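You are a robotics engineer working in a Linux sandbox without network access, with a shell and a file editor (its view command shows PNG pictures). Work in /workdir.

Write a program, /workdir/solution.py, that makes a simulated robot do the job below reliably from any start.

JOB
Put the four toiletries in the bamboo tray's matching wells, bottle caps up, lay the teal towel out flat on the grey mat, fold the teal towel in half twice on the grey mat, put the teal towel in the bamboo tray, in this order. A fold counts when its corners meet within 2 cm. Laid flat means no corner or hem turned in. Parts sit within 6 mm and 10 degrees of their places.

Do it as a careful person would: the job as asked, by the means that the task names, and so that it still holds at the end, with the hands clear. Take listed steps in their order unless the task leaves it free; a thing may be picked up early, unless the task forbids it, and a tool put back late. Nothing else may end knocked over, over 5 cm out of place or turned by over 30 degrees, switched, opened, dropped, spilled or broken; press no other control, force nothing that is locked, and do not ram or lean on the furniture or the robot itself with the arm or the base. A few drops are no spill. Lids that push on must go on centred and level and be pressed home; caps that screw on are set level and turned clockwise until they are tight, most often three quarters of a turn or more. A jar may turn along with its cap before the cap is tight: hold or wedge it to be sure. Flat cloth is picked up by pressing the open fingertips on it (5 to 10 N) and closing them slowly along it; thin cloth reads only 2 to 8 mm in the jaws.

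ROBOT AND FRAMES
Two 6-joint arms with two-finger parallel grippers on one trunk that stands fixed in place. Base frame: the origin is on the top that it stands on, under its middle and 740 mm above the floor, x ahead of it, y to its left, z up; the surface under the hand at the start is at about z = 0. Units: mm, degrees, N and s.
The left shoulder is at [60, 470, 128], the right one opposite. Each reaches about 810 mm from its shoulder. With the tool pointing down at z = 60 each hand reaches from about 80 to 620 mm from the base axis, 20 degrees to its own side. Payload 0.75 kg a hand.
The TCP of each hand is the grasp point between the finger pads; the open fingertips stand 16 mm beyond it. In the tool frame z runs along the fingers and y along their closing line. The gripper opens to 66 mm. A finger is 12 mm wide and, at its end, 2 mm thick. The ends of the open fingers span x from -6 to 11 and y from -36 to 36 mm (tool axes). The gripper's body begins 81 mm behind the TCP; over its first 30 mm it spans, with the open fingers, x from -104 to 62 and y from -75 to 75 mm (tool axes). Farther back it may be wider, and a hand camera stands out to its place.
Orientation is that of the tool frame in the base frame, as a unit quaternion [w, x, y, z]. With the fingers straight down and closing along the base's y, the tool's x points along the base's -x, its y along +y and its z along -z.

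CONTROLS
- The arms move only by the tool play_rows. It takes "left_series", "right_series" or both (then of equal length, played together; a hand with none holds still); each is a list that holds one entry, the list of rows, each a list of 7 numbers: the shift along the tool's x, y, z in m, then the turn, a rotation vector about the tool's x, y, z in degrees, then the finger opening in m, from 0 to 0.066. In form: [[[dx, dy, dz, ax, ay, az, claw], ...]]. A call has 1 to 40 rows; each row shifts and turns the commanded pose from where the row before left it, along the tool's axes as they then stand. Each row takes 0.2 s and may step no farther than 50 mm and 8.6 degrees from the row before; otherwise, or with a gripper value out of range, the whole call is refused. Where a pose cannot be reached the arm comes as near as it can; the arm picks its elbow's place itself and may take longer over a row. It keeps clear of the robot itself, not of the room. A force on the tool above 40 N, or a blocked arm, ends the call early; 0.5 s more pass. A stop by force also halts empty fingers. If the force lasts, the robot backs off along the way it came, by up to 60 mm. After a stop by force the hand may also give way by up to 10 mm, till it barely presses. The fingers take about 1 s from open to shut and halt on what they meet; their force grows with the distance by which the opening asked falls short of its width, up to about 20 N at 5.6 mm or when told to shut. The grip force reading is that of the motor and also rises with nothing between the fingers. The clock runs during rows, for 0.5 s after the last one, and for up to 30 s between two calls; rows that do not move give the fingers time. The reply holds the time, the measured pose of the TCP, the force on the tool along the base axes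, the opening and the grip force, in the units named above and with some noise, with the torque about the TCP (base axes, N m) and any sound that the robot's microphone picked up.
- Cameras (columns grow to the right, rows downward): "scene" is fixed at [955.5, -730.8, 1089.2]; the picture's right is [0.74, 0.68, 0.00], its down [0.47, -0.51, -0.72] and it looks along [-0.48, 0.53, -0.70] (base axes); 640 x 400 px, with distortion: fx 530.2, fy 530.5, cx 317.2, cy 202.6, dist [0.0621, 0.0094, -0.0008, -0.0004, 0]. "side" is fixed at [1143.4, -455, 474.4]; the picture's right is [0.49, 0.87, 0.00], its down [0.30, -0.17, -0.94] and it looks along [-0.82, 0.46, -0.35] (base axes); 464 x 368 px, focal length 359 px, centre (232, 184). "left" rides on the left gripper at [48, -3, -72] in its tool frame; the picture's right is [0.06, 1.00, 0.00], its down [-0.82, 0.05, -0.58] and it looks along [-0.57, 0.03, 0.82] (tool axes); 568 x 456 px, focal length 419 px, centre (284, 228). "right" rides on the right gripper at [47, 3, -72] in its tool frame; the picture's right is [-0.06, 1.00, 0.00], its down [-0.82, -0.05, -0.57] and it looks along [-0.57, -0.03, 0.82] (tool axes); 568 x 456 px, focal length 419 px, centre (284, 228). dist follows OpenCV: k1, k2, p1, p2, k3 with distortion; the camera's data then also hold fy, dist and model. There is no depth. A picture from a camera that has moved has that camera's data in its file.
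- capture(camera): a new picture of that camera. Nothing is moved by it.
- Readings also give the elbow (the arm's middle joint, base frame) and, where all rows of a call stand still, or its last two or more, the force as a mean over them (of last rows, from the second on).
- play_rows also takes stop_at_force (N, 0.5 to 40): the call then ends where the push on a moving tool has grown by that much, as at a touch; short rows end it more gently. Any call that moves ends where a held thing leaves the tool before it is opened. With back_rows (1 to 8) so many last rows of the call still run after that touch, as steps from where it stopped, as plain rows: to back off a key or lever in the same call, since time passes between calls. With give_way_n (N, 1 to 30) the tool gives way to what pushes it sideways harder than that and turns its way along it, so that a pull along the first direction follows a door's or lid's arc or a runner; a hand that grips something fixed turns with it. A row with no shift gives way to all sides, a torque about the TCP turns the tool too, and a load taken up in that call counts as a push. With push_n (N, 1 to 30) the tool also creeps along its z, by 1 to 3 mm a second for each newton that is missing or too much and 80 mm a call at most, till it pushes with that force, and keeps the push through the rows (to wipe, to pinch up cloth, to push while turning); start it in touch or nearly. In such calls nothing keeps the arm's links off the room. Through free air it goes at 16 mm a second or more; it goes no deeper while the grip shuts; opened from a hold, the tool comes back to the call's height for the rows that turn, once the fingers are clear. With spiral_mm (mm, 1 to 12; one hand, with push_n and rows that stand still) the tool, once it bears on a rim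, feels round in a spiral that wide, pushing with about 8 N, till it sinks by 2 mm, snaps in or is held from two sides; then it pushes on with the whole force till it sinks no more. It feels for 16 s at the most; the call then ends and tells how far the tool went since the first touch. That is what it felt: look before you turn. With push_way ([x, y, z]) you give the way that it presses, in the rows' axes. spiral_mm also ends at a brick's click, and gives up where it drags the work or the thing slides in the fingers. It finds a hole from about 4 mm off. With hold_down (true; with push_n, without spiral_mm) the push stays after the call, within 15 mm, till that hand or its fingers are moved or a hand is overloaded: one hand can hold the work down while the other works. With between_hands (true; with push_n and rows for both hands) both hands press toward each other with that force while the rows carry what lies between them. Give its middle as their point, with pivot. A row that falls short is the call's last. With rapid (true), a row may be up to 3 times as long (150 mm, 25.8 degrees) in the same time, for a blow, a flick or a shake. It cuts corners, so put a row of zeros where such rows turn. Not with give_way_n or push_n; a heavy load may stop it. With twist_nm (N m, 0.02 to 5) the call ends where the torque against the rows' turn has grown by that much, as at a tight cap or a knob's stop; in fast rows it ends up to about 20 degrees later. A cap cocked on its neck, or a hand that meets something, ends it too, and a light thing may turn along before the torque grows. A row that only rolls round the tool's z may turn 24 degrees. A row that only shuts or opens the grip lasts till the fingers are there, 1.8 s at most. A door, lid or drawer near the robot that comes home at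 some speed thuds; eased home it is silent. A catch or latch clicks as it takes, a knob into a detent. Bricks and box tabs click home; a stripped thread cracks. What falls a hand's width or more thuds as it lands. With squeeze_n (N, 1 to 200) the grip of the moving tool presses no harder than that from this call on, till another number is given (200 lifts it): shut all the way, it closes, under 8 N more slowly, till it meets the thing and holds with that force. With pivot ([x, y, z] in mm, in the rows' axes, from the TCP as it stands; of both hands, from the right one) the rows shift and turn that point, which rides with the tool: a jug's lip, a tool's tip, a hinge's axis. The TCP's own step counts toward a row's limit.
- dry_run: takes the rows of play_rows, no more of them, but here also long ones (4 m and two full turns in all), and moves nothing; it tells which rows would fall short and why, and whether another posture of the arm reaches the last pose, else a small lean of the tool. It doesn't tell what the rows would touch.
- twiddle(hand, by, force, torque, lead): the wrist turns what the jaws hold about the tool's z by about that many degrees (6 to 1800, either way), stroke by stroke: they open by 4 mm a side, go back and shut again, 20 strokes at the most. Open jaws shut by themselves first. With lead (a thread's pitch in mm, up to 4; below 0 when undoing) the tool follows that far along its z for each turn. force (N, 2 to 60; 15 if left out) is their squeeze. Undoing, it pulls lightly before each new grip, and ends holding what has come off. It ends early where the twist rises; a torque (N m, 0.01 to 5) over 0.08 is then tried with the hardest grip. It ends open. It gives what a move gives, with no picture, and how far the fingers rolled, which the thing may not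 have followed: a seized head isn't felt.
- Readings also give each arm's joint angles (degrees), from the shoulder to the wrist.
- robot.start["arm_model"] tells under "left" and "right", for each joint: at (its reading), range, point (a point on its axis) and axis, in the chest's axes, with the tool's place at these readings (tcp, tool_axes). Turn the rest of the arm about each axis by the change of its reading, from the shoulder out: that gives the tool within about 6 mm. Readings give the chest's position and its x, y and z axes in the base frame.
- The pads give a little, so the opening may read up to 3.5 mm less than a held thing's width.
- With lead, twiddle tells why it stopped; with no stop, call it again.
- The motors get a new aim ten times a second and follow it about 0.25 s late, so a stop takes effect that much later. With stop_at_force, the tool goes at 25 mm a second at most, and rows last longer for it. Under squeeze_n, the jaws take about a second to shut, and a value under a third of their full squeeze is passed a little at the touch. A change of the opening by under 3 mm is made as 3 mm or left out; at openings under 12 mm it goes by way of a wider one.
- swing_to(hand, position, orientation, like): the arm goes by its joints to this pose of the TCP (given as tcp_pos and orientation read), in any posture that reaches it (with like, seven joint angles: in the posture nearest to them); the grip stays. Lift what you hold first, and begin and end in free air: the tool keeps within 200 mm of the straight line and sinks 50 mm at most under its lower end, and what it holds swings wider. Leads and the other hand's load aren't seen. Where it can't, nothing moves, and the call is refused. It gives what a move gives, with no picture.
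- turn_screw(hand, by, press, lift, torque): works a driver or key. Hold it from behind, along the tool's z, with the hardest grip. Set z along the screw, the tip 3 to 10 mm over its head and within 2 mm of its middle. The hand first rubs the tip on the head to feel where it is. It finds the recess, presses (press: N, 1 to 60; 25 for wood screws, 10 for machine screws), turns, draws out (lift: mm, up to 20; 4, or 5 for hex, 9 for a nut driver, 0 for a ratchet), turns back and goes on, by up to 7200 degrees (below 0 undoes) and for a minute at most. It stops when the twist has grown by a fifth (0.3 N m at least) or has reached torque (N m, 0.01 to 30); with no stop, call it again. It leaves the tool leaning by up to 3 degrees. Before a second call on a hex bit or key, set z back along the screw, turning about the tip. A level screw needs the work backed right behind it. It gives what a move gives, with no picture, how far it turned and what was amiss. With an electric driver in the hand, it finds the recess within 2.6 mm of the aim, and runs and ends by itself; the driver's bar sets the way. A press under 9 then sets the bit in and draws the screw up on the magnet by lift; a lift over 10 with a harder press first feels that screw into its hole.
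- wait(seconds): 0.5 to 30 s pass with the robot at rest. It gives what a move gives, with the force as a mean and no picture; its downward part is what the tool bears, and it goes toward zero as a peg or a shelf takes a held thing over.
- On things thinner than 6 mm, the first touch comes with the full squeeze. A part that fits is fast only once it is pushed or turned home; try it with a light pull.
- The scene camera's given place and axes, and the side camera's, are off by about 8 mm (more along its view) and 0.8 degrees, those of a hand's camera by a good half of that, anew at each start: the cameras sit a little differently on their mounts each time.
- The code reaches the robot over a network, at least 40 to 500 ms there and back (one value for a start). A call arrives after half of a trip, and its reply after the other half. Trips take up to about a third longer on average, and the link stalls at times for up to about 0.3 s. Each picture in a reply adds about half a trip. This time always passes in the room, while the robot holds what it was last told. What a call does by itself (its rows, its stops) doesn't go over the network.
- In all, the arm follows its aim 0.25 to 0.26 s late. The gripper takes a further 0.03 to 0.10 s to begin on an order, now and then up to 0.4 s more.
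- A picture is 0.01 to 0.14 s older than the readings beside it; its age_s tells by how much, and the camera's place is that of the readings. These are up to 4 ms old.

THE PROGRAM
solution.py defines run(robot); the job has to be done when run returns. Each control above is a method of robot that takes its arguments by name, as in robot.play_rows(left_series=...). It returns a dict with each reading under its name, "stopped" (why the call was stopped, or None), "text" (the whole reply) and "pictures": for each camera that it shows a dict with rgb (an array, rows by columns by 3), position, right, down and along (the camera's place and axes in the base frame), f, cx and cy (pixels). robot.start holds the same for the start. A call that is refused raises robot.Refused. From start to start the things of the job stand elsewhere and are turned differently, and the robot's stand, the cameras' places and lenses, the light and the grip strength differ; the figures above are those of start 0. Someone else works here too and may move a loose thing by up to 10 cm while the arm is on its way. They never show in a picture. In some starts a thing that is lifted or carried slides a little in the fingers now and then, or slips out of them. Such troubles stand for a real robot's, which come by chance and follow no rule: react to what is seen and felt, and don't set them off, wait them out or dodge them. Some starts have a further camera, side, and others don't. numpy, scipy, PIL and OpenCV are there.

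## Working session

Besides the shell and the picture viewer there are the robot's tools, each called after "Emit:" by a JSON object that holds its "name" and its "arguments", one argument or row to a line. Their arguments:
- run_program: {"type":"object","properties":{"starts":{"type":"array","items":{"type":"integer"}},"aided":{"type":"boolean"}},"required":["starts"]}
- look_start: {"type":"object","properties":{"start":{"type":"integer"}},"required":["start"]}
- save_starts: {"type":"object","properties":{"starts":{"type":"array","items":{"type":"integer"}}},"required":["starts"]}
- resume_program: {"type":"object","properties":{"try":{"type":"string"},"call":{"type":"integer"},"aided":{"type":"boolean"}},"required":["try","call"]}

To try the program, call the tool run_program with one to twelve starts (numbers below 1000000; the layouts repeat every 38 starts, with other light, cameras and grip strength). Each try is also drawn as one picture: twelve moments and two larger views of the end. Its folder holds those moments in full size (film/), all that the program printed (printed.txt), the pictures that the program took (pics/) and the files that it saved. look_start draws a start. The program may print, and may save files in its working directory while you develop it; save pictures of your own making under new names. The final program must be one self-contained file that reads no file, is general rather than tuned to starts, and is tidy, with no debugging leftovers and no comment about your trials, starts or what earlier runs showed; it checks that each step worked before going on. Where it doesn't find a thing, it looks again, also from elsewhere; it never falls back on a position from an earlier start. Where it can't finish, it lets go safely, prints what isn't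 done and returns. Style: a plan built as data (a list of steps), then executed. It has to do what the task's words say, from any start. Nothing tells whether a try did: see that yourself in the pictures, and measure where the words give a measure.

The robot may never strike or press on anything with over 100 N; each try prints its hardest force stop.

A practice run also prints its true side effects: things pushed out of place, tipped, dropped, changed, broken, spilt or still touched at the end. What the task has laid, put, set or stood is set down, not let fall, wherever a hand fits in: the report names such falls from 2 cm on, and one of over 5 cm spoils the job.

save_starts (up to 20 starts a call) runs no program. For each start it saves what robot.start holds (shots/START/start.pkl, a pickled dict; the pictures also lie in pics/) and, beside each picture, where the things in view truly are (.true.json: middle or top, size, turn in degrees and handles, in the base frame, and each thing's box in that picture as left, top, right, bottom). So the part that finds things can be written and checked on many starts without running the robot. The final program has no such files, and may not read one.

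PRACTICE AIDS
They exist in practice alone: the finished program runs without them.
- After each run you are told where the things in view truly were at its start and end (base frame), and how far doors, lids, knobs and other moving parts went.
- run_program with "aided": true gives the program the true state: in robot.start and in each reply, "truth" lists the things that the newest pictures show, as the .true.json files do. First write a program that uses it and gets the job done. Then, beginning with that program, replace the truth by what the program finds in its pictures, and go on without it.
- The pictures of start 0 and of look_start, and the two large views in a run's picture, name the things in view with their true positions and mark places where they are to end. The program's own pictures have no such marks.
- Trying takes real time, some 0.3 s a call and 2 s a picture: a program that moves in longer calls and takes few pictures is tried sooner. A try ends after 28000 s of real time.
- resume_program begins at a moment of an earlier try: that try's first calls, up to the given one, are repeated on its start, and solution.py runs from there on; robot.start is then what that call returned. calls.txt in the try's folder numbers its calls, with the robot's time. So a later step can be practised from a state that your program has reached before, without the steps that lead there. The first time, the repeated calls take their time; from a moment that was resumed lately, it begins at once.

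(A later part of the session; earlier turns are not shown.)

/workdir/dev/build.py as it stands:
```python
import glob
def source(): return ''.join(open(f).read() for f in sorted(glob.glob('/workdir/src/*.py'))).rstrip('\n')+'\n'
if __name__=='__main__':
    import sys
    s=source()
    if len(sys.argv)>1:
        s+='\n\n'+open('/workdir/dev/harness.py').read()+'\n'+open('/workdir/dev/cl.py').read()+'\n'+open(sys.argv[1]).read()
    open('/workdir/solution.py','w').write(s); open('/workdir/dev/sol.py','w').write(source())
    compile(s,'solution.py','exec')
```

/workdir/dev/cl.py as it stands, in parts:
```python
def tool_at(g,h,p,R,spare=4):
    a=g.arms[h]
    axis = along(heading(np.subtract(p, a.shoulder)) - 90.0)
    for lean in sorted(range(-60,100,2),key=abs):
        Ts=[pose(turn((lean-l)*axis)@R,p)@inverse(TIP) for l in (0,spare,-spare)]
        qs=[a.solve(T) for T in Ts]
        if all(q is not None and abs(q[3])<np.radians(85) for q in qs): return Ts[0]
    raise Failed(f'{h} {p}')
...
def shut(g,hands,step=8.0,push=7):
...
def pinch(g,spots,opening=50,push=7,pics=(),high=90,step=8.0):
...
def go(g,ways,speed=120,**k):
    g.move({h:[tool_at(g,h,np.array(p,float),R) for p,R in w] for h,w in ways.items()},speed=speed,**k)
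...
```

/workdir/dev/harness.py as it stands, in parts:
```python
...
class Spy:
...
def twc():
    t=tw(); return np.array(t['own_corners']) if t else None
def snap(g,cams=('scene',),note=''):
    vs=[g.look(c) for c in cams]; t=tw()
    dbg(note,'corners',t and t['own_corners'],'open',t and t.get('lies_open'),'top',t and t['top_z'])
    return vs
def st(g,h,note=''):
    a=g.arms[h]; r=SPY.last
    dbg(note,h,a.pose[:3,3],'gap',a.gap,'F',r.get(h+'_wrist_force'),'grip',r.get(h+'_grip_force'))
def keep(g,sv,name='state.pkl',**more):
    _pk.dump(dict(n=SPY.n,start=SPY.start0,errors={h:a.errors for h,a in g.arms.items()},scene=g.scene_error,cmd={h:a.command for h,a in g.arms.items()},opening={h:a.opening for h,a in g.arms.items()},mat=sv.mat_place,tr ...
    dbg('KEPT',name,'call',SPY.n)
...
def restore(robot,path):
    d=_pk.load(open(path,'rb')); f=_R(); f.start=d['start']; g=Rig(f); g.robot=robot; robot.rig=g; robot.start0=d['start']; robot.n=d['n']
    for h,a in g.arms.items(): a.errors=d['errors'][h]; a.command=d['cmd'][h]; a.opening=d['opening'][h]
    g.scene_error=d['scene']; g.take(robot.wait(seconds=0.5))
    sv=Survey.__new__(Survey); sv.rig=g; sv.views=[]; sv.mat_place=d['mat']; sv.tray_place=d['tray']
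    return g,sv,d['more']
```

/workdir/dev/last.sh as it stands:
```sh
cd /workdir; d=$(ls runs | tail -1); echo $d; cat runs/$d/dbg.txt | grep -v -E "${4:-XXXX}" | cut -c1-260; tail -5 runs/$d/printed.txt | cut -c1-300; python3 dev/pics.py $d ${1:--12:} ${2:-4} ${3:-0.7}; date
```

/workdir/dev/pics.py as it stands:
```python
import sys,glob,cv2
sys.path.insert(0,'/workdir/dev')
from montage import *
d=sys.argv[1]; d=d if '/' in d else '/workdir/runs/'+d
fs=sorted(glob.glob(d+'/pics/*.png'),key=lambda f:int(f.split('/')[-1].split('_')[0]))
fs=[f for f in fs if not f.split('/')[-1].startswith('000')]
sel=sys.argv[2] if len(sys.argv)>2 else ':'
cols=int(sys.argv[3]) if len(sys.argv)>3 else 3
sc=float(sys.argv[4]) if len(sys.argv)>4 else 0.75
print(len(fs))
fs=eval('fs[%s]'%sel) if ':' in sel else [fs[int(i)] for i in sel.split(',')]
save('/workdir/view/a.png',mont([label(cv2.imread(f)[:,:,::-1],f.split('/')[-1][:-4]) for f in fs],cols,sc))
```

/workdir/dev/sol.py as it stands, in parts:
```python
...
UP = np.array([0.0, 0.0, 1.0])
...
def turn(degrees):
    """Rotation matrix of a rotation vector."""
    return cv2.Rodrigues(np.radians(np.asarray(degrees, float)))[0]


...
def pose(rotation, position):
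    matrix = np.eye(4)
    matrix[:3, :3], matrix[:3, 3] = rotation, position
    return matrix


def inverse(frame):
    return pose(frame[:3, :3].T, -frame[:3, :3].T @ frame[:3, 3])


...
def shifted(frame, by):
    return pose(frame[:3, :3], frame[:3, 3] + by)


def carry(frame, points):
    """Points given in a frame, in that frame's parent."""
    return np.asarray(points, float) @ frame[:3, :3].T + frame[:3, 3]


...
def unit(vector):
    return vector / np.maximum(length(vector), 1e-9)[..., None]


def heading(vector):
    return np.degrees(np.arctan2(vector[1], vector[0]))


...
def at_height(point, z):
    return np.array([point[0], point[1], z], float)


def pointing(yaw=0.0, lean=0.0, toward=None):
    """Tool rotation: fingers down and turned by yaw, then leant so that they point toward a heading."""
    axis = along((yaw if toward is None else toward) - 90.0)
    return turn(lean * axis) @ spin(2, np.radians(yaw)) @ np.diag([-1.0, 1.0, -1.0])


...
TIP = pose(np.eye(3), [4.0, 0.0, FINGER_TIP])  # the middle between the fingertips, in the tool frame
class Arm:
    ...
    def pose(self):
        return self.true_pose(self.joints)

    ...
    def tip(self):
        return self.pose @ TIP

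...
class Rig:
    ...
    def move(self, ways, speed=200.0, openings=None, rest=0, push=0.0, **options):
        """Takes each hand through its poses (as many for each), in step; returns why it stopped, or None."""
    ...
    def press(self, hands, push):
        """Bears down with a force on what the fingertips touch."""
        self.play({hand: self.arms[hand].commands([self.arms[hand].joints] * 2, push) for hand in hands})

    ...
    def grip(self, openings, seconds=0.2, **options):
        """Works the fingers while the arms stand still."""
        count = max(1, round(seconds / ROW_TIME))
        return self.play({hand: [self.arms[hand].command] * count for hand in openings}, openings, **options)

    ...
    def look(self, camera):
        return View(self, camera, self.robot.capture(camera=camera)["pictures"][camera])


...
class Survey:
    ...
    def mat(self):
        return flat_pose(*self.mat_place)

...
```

View /workdir/view/a.png

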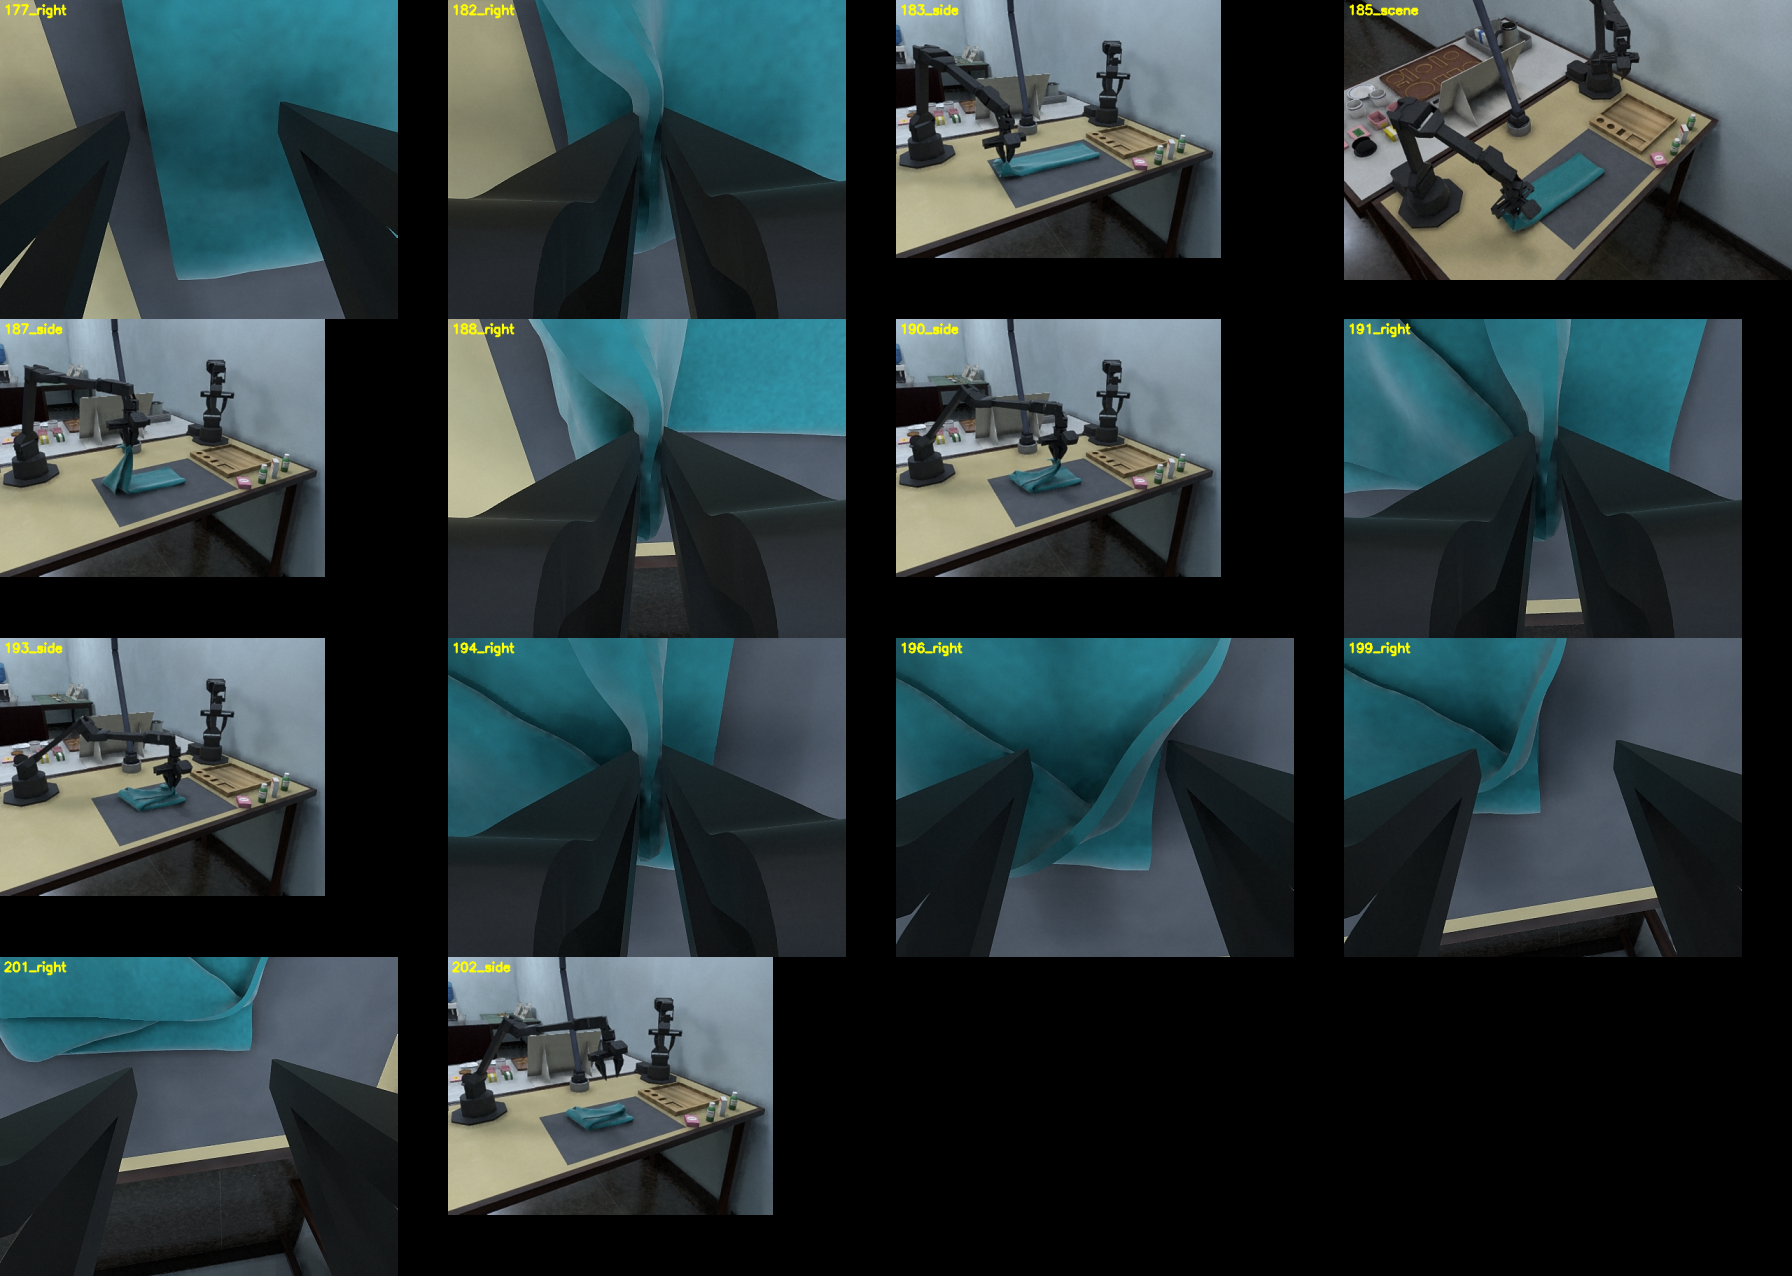

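```bash
cd /workdir && cat > dev/exp_p3.py <<'E'
def trial(g,c,o,tilt,push):
    g.look('scene'); C=twc(); h='right'
    v=unit(at_height(C[0]-C[3],0)); u=np.cross(v,UP)
    p=at_height((C[3]+C[2])/2+u*66+v*c,3); R=turn(tilt*u)@pointing(heading(u))
    T=pose(R,p)@inverse(TIP)
    g.move({h:[tool_at(g,h,p+[0,0,50],R,0),shifted(T,[0,0,14])]},openings={h:o},speed=150)
    g.move({h:T},speed=40,push=push,rest=1); g.press([h],push)
    res=[round(float(g.arms[h].tip[2,3]),1),SPY.last[h+'_wrist_force'][2]]
    shut(g,[h],push=push); res+=[g.arms[h].gap]
    g.move({h:shifted(T,[0,0,70]+v*20)},speed=80); res+=[g.arms[h].gap]
    snap(g,(h,),f'TRIAL {c} {o} {tilt} {push} {res}')
    g.move({h:[shifted(T,[0,0,30]+v*20),shifted(T,[0,0,12]+v*15)]},speed=80)
    g.grip({h:44},0.2)
    g.move({h:shifted(T,[0,0,50]-v*5)},speed=150)
def run(robot):
    robot=Spy(robot); g,sv,_=restore(robot,'/workdir/runs/018_start0/state.pkl'); M=sv.mat[:3,3]
    for t in [(28,48,0,7),(17,48,8,7),(33,60,0,10),(22,60,6,7),(17,48,14,7)]:
        trial(g,*t)
    snap(g,('side',))
E
python3 dev/build.py dev/exp_p3.py
```

```text
(no output)
```

Emit:
{"name": "resume_program", "arguments": {
  "try": "018_start0",
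  "call": 134,
  "aided": true
}}

```text
start 0: the program ran to its end; ended at 307 s after 63 calls; force stops 0; side effects: none; picture: runs/020_start0/film.png
truly, at the start (base frame, mm): boxed soap middle [543.0, 242.0, 11.0], turned 55.0 degrees; toothpaste carton middle [548.0, 405.0, 38.0], turned -41.0 degrees; little shampoo bottle middle [562.0, 322.0, 39.0], turned 7.0 degrees; little shampoo bottle middle [534.0, 494.0, 39.0], turned 70.0 degrees; teal towel middle [405.0, -295.0, 21.0], its own corners [[426.0, -331.0, 3.0], [330.0, -385.0, 16.0], [382.0, -164.0, 3.0], [542.0, -282.0, 3.0]], 33% lying open; grey mat top [385.0, -30.0, 0.0], turned 90.0 degrees; bamboo tray top [338.0, 391.0, 6.0], turned 90.0 degrees; bamboo tray middle [338.0, 360.0, 12.0], turned 90.0 degrees
truly, at the end (base frame, mm): boxed soap middle [543.0, 242.0, 11.0], turned 55.0 degrees; toothpaste carton middle [548.0, 405.0, 38.0], turned -41.0 degrees; little shampoo bottle middle [562.0, 322.0, 39.0], turned 7.0 degrees; little shampoo bottle middle [534.0, 494.0, 39.0], turned 70.0 degrees; teal towel middle [342.0, -99.0, 8.0], its own corners [[277.0, 109.0, 3.0], [277.0, 103.0, 15.0], [288.0, -297.0, 3.0], [276.0, -264.0, 3.0]], 48% lying open; grey mat top [385.0, -30.0, 0.0], turned 90.0 degrees; bamboo tray top [338.0, 391.0, 6.0], turned 90.0 degrees; bamboo tray middle [338.0, 360.0, 12.0], turned 90.0 degrees
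```

```bash
bash /workdir/dev/last.sh -10,-8,-6,-4,-2,-1 3 0.7 'touch|off|pinch rot'
```

```text
020_start0
[143 227s] TRIAL 28 48 0 7 [4.4, 12.6, 9.6, 9.0] corners [[275.0, 160.0, 3.0], [274.0, 156.0, 15.0], [270.0, -216.0, 72.0], [281.0, -220.0, 52.0]] open 0.45 top 93.0
[154 243s] TRIAL 17 48 8 7 [2.4, 16.8, 12.4, 10.8] corners [[276.0, 158.0, 3.0], [274.0, 154.0, 15.0], [276.0, -243.0, 69.0], [287.0, -245.0, 60.0]] open 0.47 top 95.0
[162 254s] STOP stopped in row 2 (right hand): the held thing left the tool; the commanded pose is now the measured one
[164 258s] STOP stopped in row 4 (right hand): the held thing left the tool; the commanded pose is now the measured one
[168 262s] TRIAL 33 60 0 10 [3.7, 16.6, 10.2, 10.2] corners [[276.0, 142.0, 3.0], [275.0, 137.0, 15.0], [277.0, -238.0, 72.0], [279.0, -234.0, 61.0]] open 0.45 top 97.0
[176 280s] STOP stopped in row 5 (right hand): the held thing left the tool; the commanded pose is now the measured one
[178 283s] STOP stopped in row 1 (right hand): the held thing left the tool; the commanded pose is now the measured one
[182 287s] TRIAL 22 60 6 7 [2.3, 13.8, 9.0, 8.7] corners [[275.0, 128.0, 3.0], [274.0, 122.0, 15.0], [287.0, -239.0, 77.0], [284.0, -230.0, 68.0]] open 0.43 top 115.0
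[193 302s] TRIAL 17 48 14 7 [5.1, 17.1, 15.8, 8.4] corners [[277.0, 111.0, 3.0], [277.0, 105.0, 15.0], [293.0, -264.0, 64.0], [287.0, -258.0, 52.0]] open 0.44 top 105.0
[197 306s]  corners [[277.0, 109.0, 3.0], [277.0, 103.0, 15.0], [288.0, -297.0, 3.0], [276.0, -264.0, 3.0]] open 0.48 top 35.0
12
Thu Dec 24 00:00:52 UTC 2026
```

View /workdir/view/a.png

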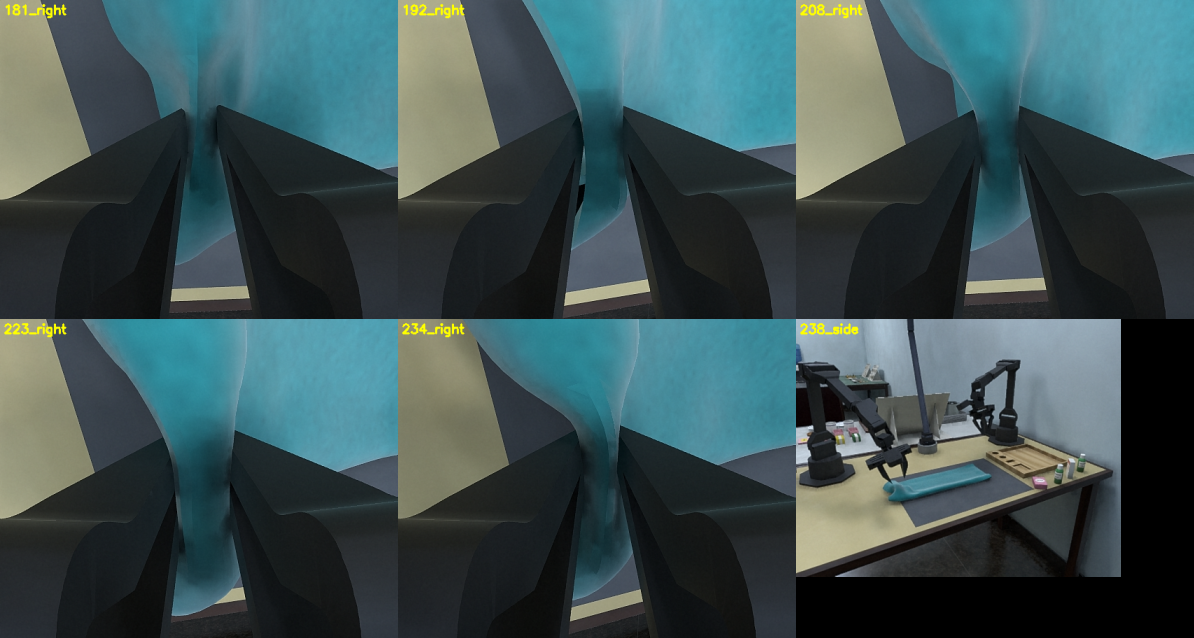

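```bash
cd /workdir && cat > dev/exp_f2.py <<'E'
def run(robot):
    robot=Spy(robot); g,sv,_=restore(robot,'/workdir/runs/018_start0/state.pkl'); M=sv.mat[:3,3]
    go(g,{'left':[([250,330,200],pointing(-45,0))]},speed=200)
    snap(g); C=twc(); h='right'; c,o=17,48
    v=unit(at_height(C[0]-C[3],0)); u=np.cross(v,UP)   # v along strip, u to far side
    p=at_height(C[3]+u*66+v*c,3); R0=pointing(heading(u)); R=turn(7*u)@R0
    pinch(g,{h:(p,R)},opening=o); snap(g,('right',))
    a=g.arms[h].tip[:3,3]; a=at_height(a-v*110,25)
    go(g,{h:[(a,R)]},speed=80,rest=1); snap(g,('scene',))
    C=twc(); b=(C[0]+C[1])/2+u*66-v*(c+o/2-8)
    way=[(at_height(a+(b-a)*s,z),turn((7-20*s)*u)@R0) for s,z in ((0.1,80),(0.3,135),(0.5,150),(0.7,125),(0.87,75),(1,30))]
    go(g,{h:way[:5]},speed=100,rest=1); snap(g,('side','right'))
    go(g,{h:way[5:]},speed=60,rest=1); snap(g,('side','right')); st(g,h)
    keep(g,sv,'foldheld.pkl')
    g.grip({h:44},0.4); snap(g,('right',))
    go(g,{h:[(g.arms[h].tip[:3,3]+v*18+[0,0,35],g.arms[h].pose[:3,:3])]},speed=60)
    go(g,{h:[(g.arms[h].tip[:3,3]+[0,-60,100],g.arms[h].pose[:3,:3]),([300,-330,200],pointing(0))]},speed=150)
    snap(g,('scene','side'))
    keep(g,sv,'folded.pkl')
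    h='left'; C=twc(); c,o=22,60; E=C.mean(0)
    p=at_height(E+u*66-v*c,5); R=turn(-9*u)@R0
    pinch(g,{h:(p,R)},opening=o,pics=('left',)); snap(g,('left',))
    B=carry(sv.tray,[0,31,0]); R1=pointing(90)
    a=g.arms[h].tip[:3,3]
    go(g,{h:[(a-v*40+[0,0,110],R0),(a-v*90+[0,0,270],R0),(B+[100,-60,290],R1),(B+[112,0,220],R1)]},speed=100,rest=3); snap(g,('side','scene'))
    keep(g,sv,'hang.pkl')
    go(g,{h:[(B+[105,0,178],R1),(B+[-20,0,65],turn([0,-15,0])@R1),(B+[-68,0,32],turn([0,-20,0])@R1)]},speed=70,rest=1); snap(g,('left','side','scene'))
    g.grip({h:50},0.4); snap(g,('left',))
    go(g,{h:[(g.arms[h].tip[:3,3]+[-15,0,35],g.arms[h].pose[:3,:3]),(B+[0,-40,200],pointing(90,-15))]},speed=80); snap(g,('left','scene'))
    keep(g,sv)
E
python3 dev/build.py dev/exp_f2.py
```

```text
(no output)
```

Emit:
{"name": "resume_program", "arguments": {
  "try": "018_start0",
  "call": 134,
  "aided": true
}}

```text
start 0: the program ran to its end; ended at 284 s after 45 calls; force stops 0; side effects: none; picture: runs/021_start0/film.png
truly, at the start (base frame, mm): boxed soap middle [543.0, 242.0, 11.0], turned 55.0 degrees; toothpaste carton middle [548.0, 405.0, 38.0], turned -41.0 degrees; little shampoo bottle middle [562.0, 322.0, 39.0], turned 7.0 degrees; little shampoo bottle middle [534.0, 494.0, 39.0], turned 70.0 degrees; teal towel middle [405.0, -295.0, 21.0], its own corners [[426.0, -331.0, 3.0], [330.0, -385.0, 16.0], [382.0, -164.0, 3.0], [542.0, -282.0, 3.0]], 33% lying open; grey mat top [385.0, -30.0, 0.0], turned 90.0 degrees; bamboo tray top [338.0, 391.0, 6.0], turned 90.0 degrees; bamboo tray middle [338.0, 360.0, 12.0], turned 90.0 degrees
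truly, at the end (base frame, mm): boxed soap middle [543.0, 242.0, 11.0], turned 55.0 degrees; toothpaste carton middle [548.0, 405.0, 38.0], turned -41.0 degrees; little shampoo bottle middle [562.0, 322.0, 39.0], turned 7.0 degrees; little shampoo bottle middle [534.0, 494.0, 39.0], turned 70.0 degrees; teal towel middle [328.0, 388.0, 19.0], its own corners [[232.0, 327.0, 9.0], [229.0, 325.0, 14.0], [218.0, 322.0, 19.0], [234.0, 323.0, 34.0]], 26% lying open; grey mat top [385.0, -30.0, 0.0], turned 90.0 degrees; bamboo tray top [338.0, 391.0, 6.0], turned 90.0 degrees; bamboo tray middle [338.0, 360.0, 12.0], turned 90.0 degrees
```

```bash
bash /workdir/dev/last.sh -17: 5 0.6 'touch|off|pinch rot'
```

```text
021_start0
[137 216s]  corners [[274.0, 177.0, 3.0], [271.0, 174.0, 15.0], [266.0, -238.0, 12.0], [270.0, -240.0, 3.0]] open 0.51 top 21.0
[140 224s] press right [ 339.2 -226.1   18.2] gap 49.3 F [3.7, 3.5, 16.2] grip 0.8
[142 227s] shut right [ 338.4 -222.    18.6] gap 10.8 F [1.5, 2.6, 13.2] grip 18.4
[143 229s] lift right [ 339.3 -226.    38.8] gap 8.7 F [0.3, 1.7, -7.3] grip 14.1
[144 229s]  corners [[275.0, 160.0, 3.0], [273.0, 156.0, 15.0], [271.0, -247.0, 40.0], [287.0, -253.0, 20.0]] open 0.48 top 49.0
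[146 232s]  corners [[282.0, 51.0, 3.0], [279.0, 48.0, 15.0], [270.0, -354.0, 43.0], [287.0, -361.0, 23.0]] open 0.48 top 52.0
[149 237s]  corners [[282.0, 51.0, 3.0], [279.0, 47.0, 15.0], [283.0, -49.0, 93.0], [305.0, -65.0, 80.0]] open 0.26 top 113.0
[152 240s]  corners [[281.0, 53.0, 3.0], [278.0, 49.0, 13.0], [277.0, 22.0, 53.0], [296.0, -8.0, 42.0]] open 0.25 top 71.0
[152 240s]  right [348.8  17.6  46.8] gap 6.5 F None grip None
[152 240s] KEPT foldheld.pkl call 152
[154 242s]  corners [[281.0, 53.0, 3.0], [278.0, 49.0, 10.0], [274.0, 49.0, 34.0], [285.0, 39.0, 41.0]] open 0.25 top 65.0
[158 248s]  corners [[281.0, 53.0, 3.0], [278.0, 50.0, 9.0], [276.0, 59.0, 17.0], [284.0, 46.0, 29.0]] open 0.26 top 52.0
[158 248s] KEPT folded.pkl call 158
[161 255s] press left [350.   31.   23.8] gap 60.1 F [5.2, -6.8, 15.3] grip 0.1
[162 255s]  corners [[281.0, 53.0, 3.0], [278.0, 50.0, 8.0], [277.0, 59.0, 13.0], [285.0, 47.0, 29.0]] open 0.26 top 44.0
[164 258s] shut left [348.9  29.   24.1] gap 17.7 F [2.3, -4.2, 11.6] grip 19.9
[165 260s] lift left [349.2  32.3  41.8] gap 14.6 F [0.0, -1.1, -6.9] grip 18.1
[166 260s]  corners [[296.0, 64.0, 18.0], [292.0, 65.0, 29.0], [292.0, 73.0, 32.0], [286.0, 44.0, 70.0]] open 0.22 top 72.0
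[170 271s]  corners [[414.0, 346.0, 214.0], [415.0, 342.0, 223.0], [408.0, 338.0, 227.0], [448.0, 325.0, 259.0]] open 0.08 top 262.0
[170 271s] KEPT hang.pkl call 170
[174 277s]  corners [[240.0, 341.0, 14.0], [238.0, 340.0, 20.0], [227.0, 338.0, 25.0], [247.0, 324.0, 56.0]] open 0.23 top 72.0
[176 279s]  corners [[233.0, 334.0, 9.0], [230.0, 334.0, 15.0], [220.0, 331.0, 20.0], [238.0, 324.0, 42.0]] open 0.25 top 61.0
[179 283s]  corners [[232.0, 327.0, 9.0], [229.0, 325.0, 14.0], [218.0, 322.0, 19.0], [234.0, 323.0, 34.0]] open 0.26 top 45.0
[179 283s] KEPT state.pkl call 179
21
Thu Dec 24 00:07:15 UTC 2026
```

View /workdir/view/a.png

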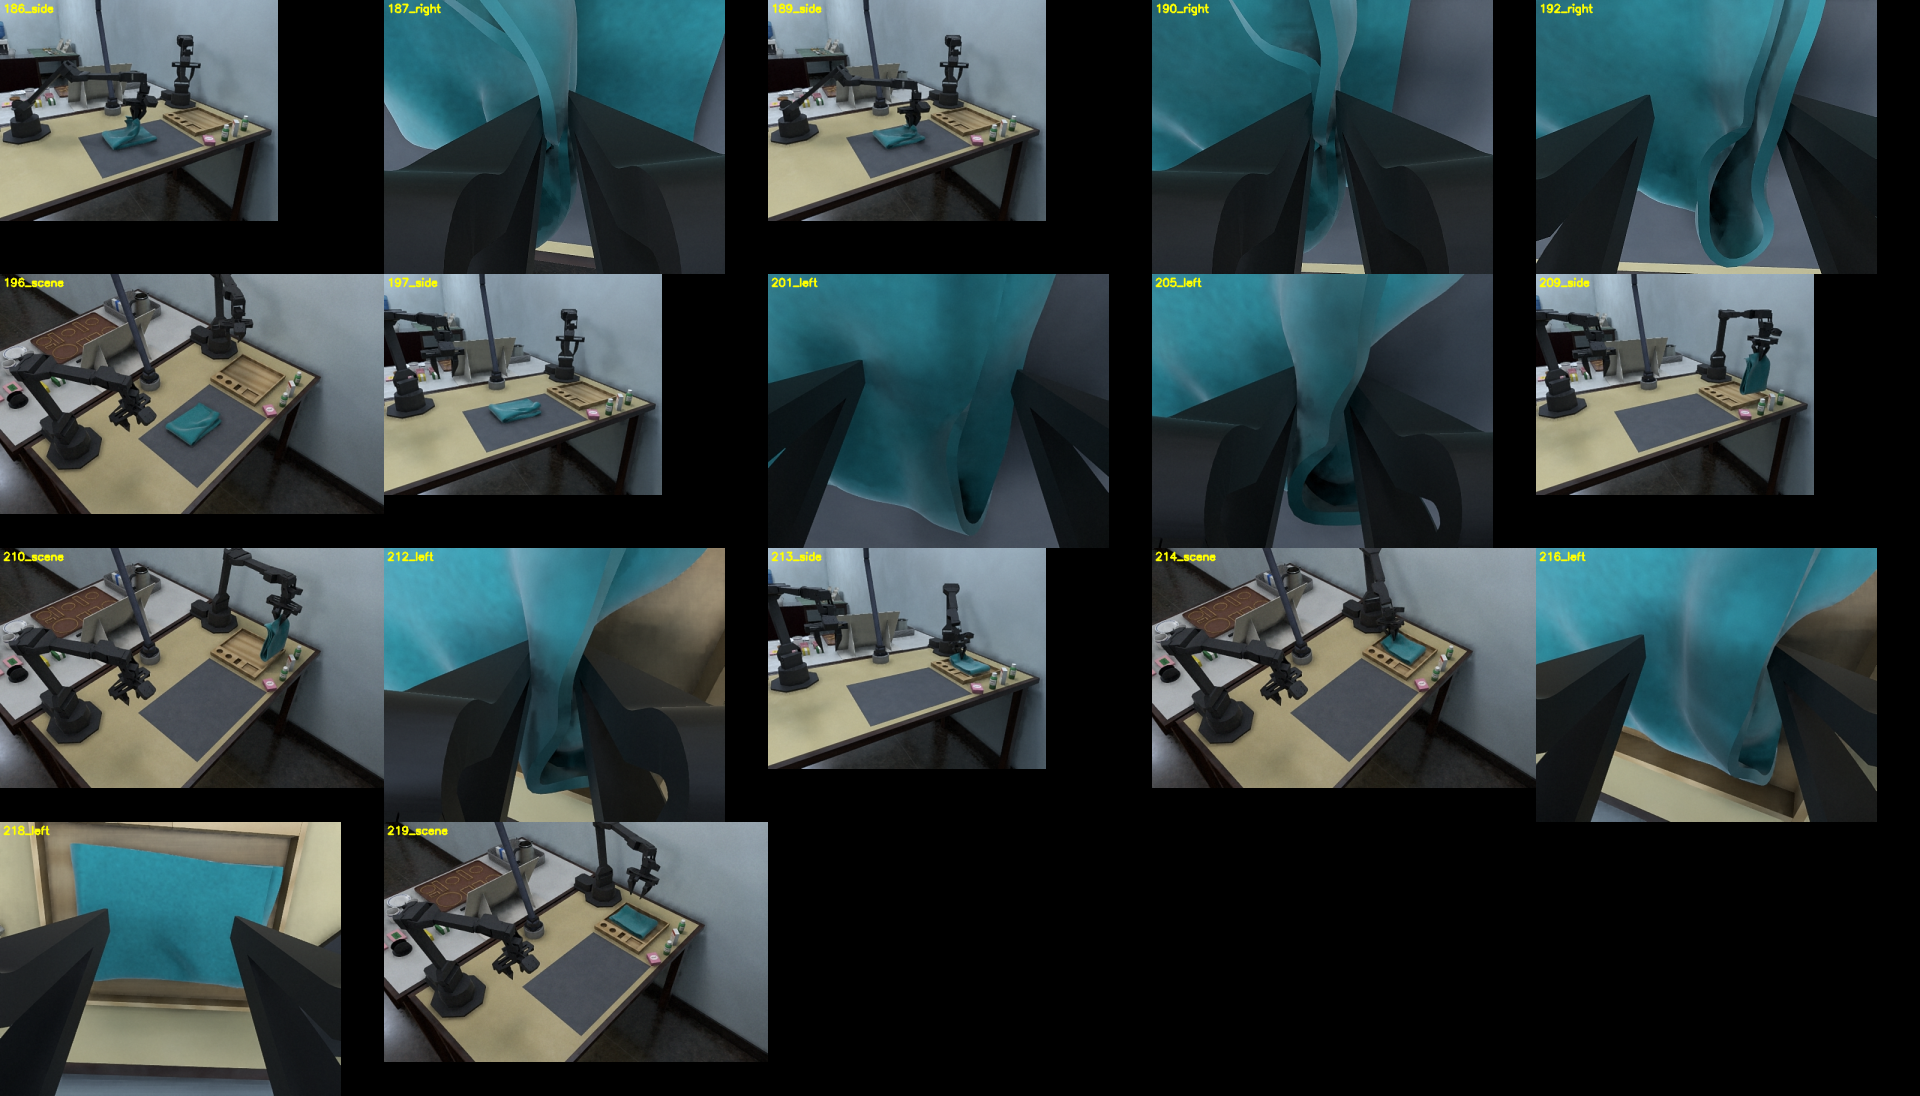

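```bash
cd /workdir && ls && ls src dev shots | head -120 && wc -l src/*.py dev/*.py
```

```text
dev
pics
runs
shots
solution.py
src
start0
view
dev:
__pycache__
an1.py
an_fric.py
an_k.py
build.py
cal004.py
chk_views.py
cl.py
exp_c1.py
exp_c2.py
exp_c3.py
exp_c4.py
exp_c5.py
exp_c6.py
exp_f1.py
exp_f2.py
exp_fric.py
exp_p1.py
exp_p2.py
exp_p3.py
fing.py
fing2.py
fing3.py
fitm.py
harness.py
kin.py
last.sh
montage.py
mot.py
off.py
pick_views.py
pics.py
pnp.pkl
pnp.py
sag.py
sol.py
vis.py
ws.py

shots:
0
1
10
11
12
13
14
15
16
17
18
19
2
20
21
22
23
24
25
26
27
28
29
3
30
31
32
33
34
35
36
37
4
5
6
7
8
9

src:
10_head.py
20_arm.py
30_view.py
40_survey.py
   105 src/10_head.py
   220 src/20_arm.py
   142 src/30_view.py
   146 src/40_survey.py
    10 dev/an1.py
    15 dev/an_fric.py
    20 dev/an_k.py
     9 dev/build.py
    14 dev/cal004.py
     9 dev/chk_views.py
    58 dev/cl.py
    27 dev/exp_c1.py
    10 dev/exp_c2.py
    11 dev/exp_c3.py
    16 dev/exp_c4.py
    16 dev/exp_c5.py
    26 dev/exp_c6.py
    21 dev/exp_f1.py
    30 dev/exp_f2.py
    13 dev/exp_fric.py
    28 dev/exp_p1.py
    22 dev/exp_p2.py
    19 dev/exp_p3.py
    17 dev/fing.py
    14 dev/fing2.py
    15 dev/fing3.py
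    34 dev/fitm.py
    51 dev/harness.py
    39 dev/kin.py
    12 dev/montage.py
    48 dev/mot.py
    19 dev/off.py
    66 dev/pick_views.py
    12 dev/pics.py
    32 dev/pnp.py
    14 dev/sag.py
   613 dev/sol.py
    55 dev/vis.py
    10 dev/ws.py
  2038 total
```

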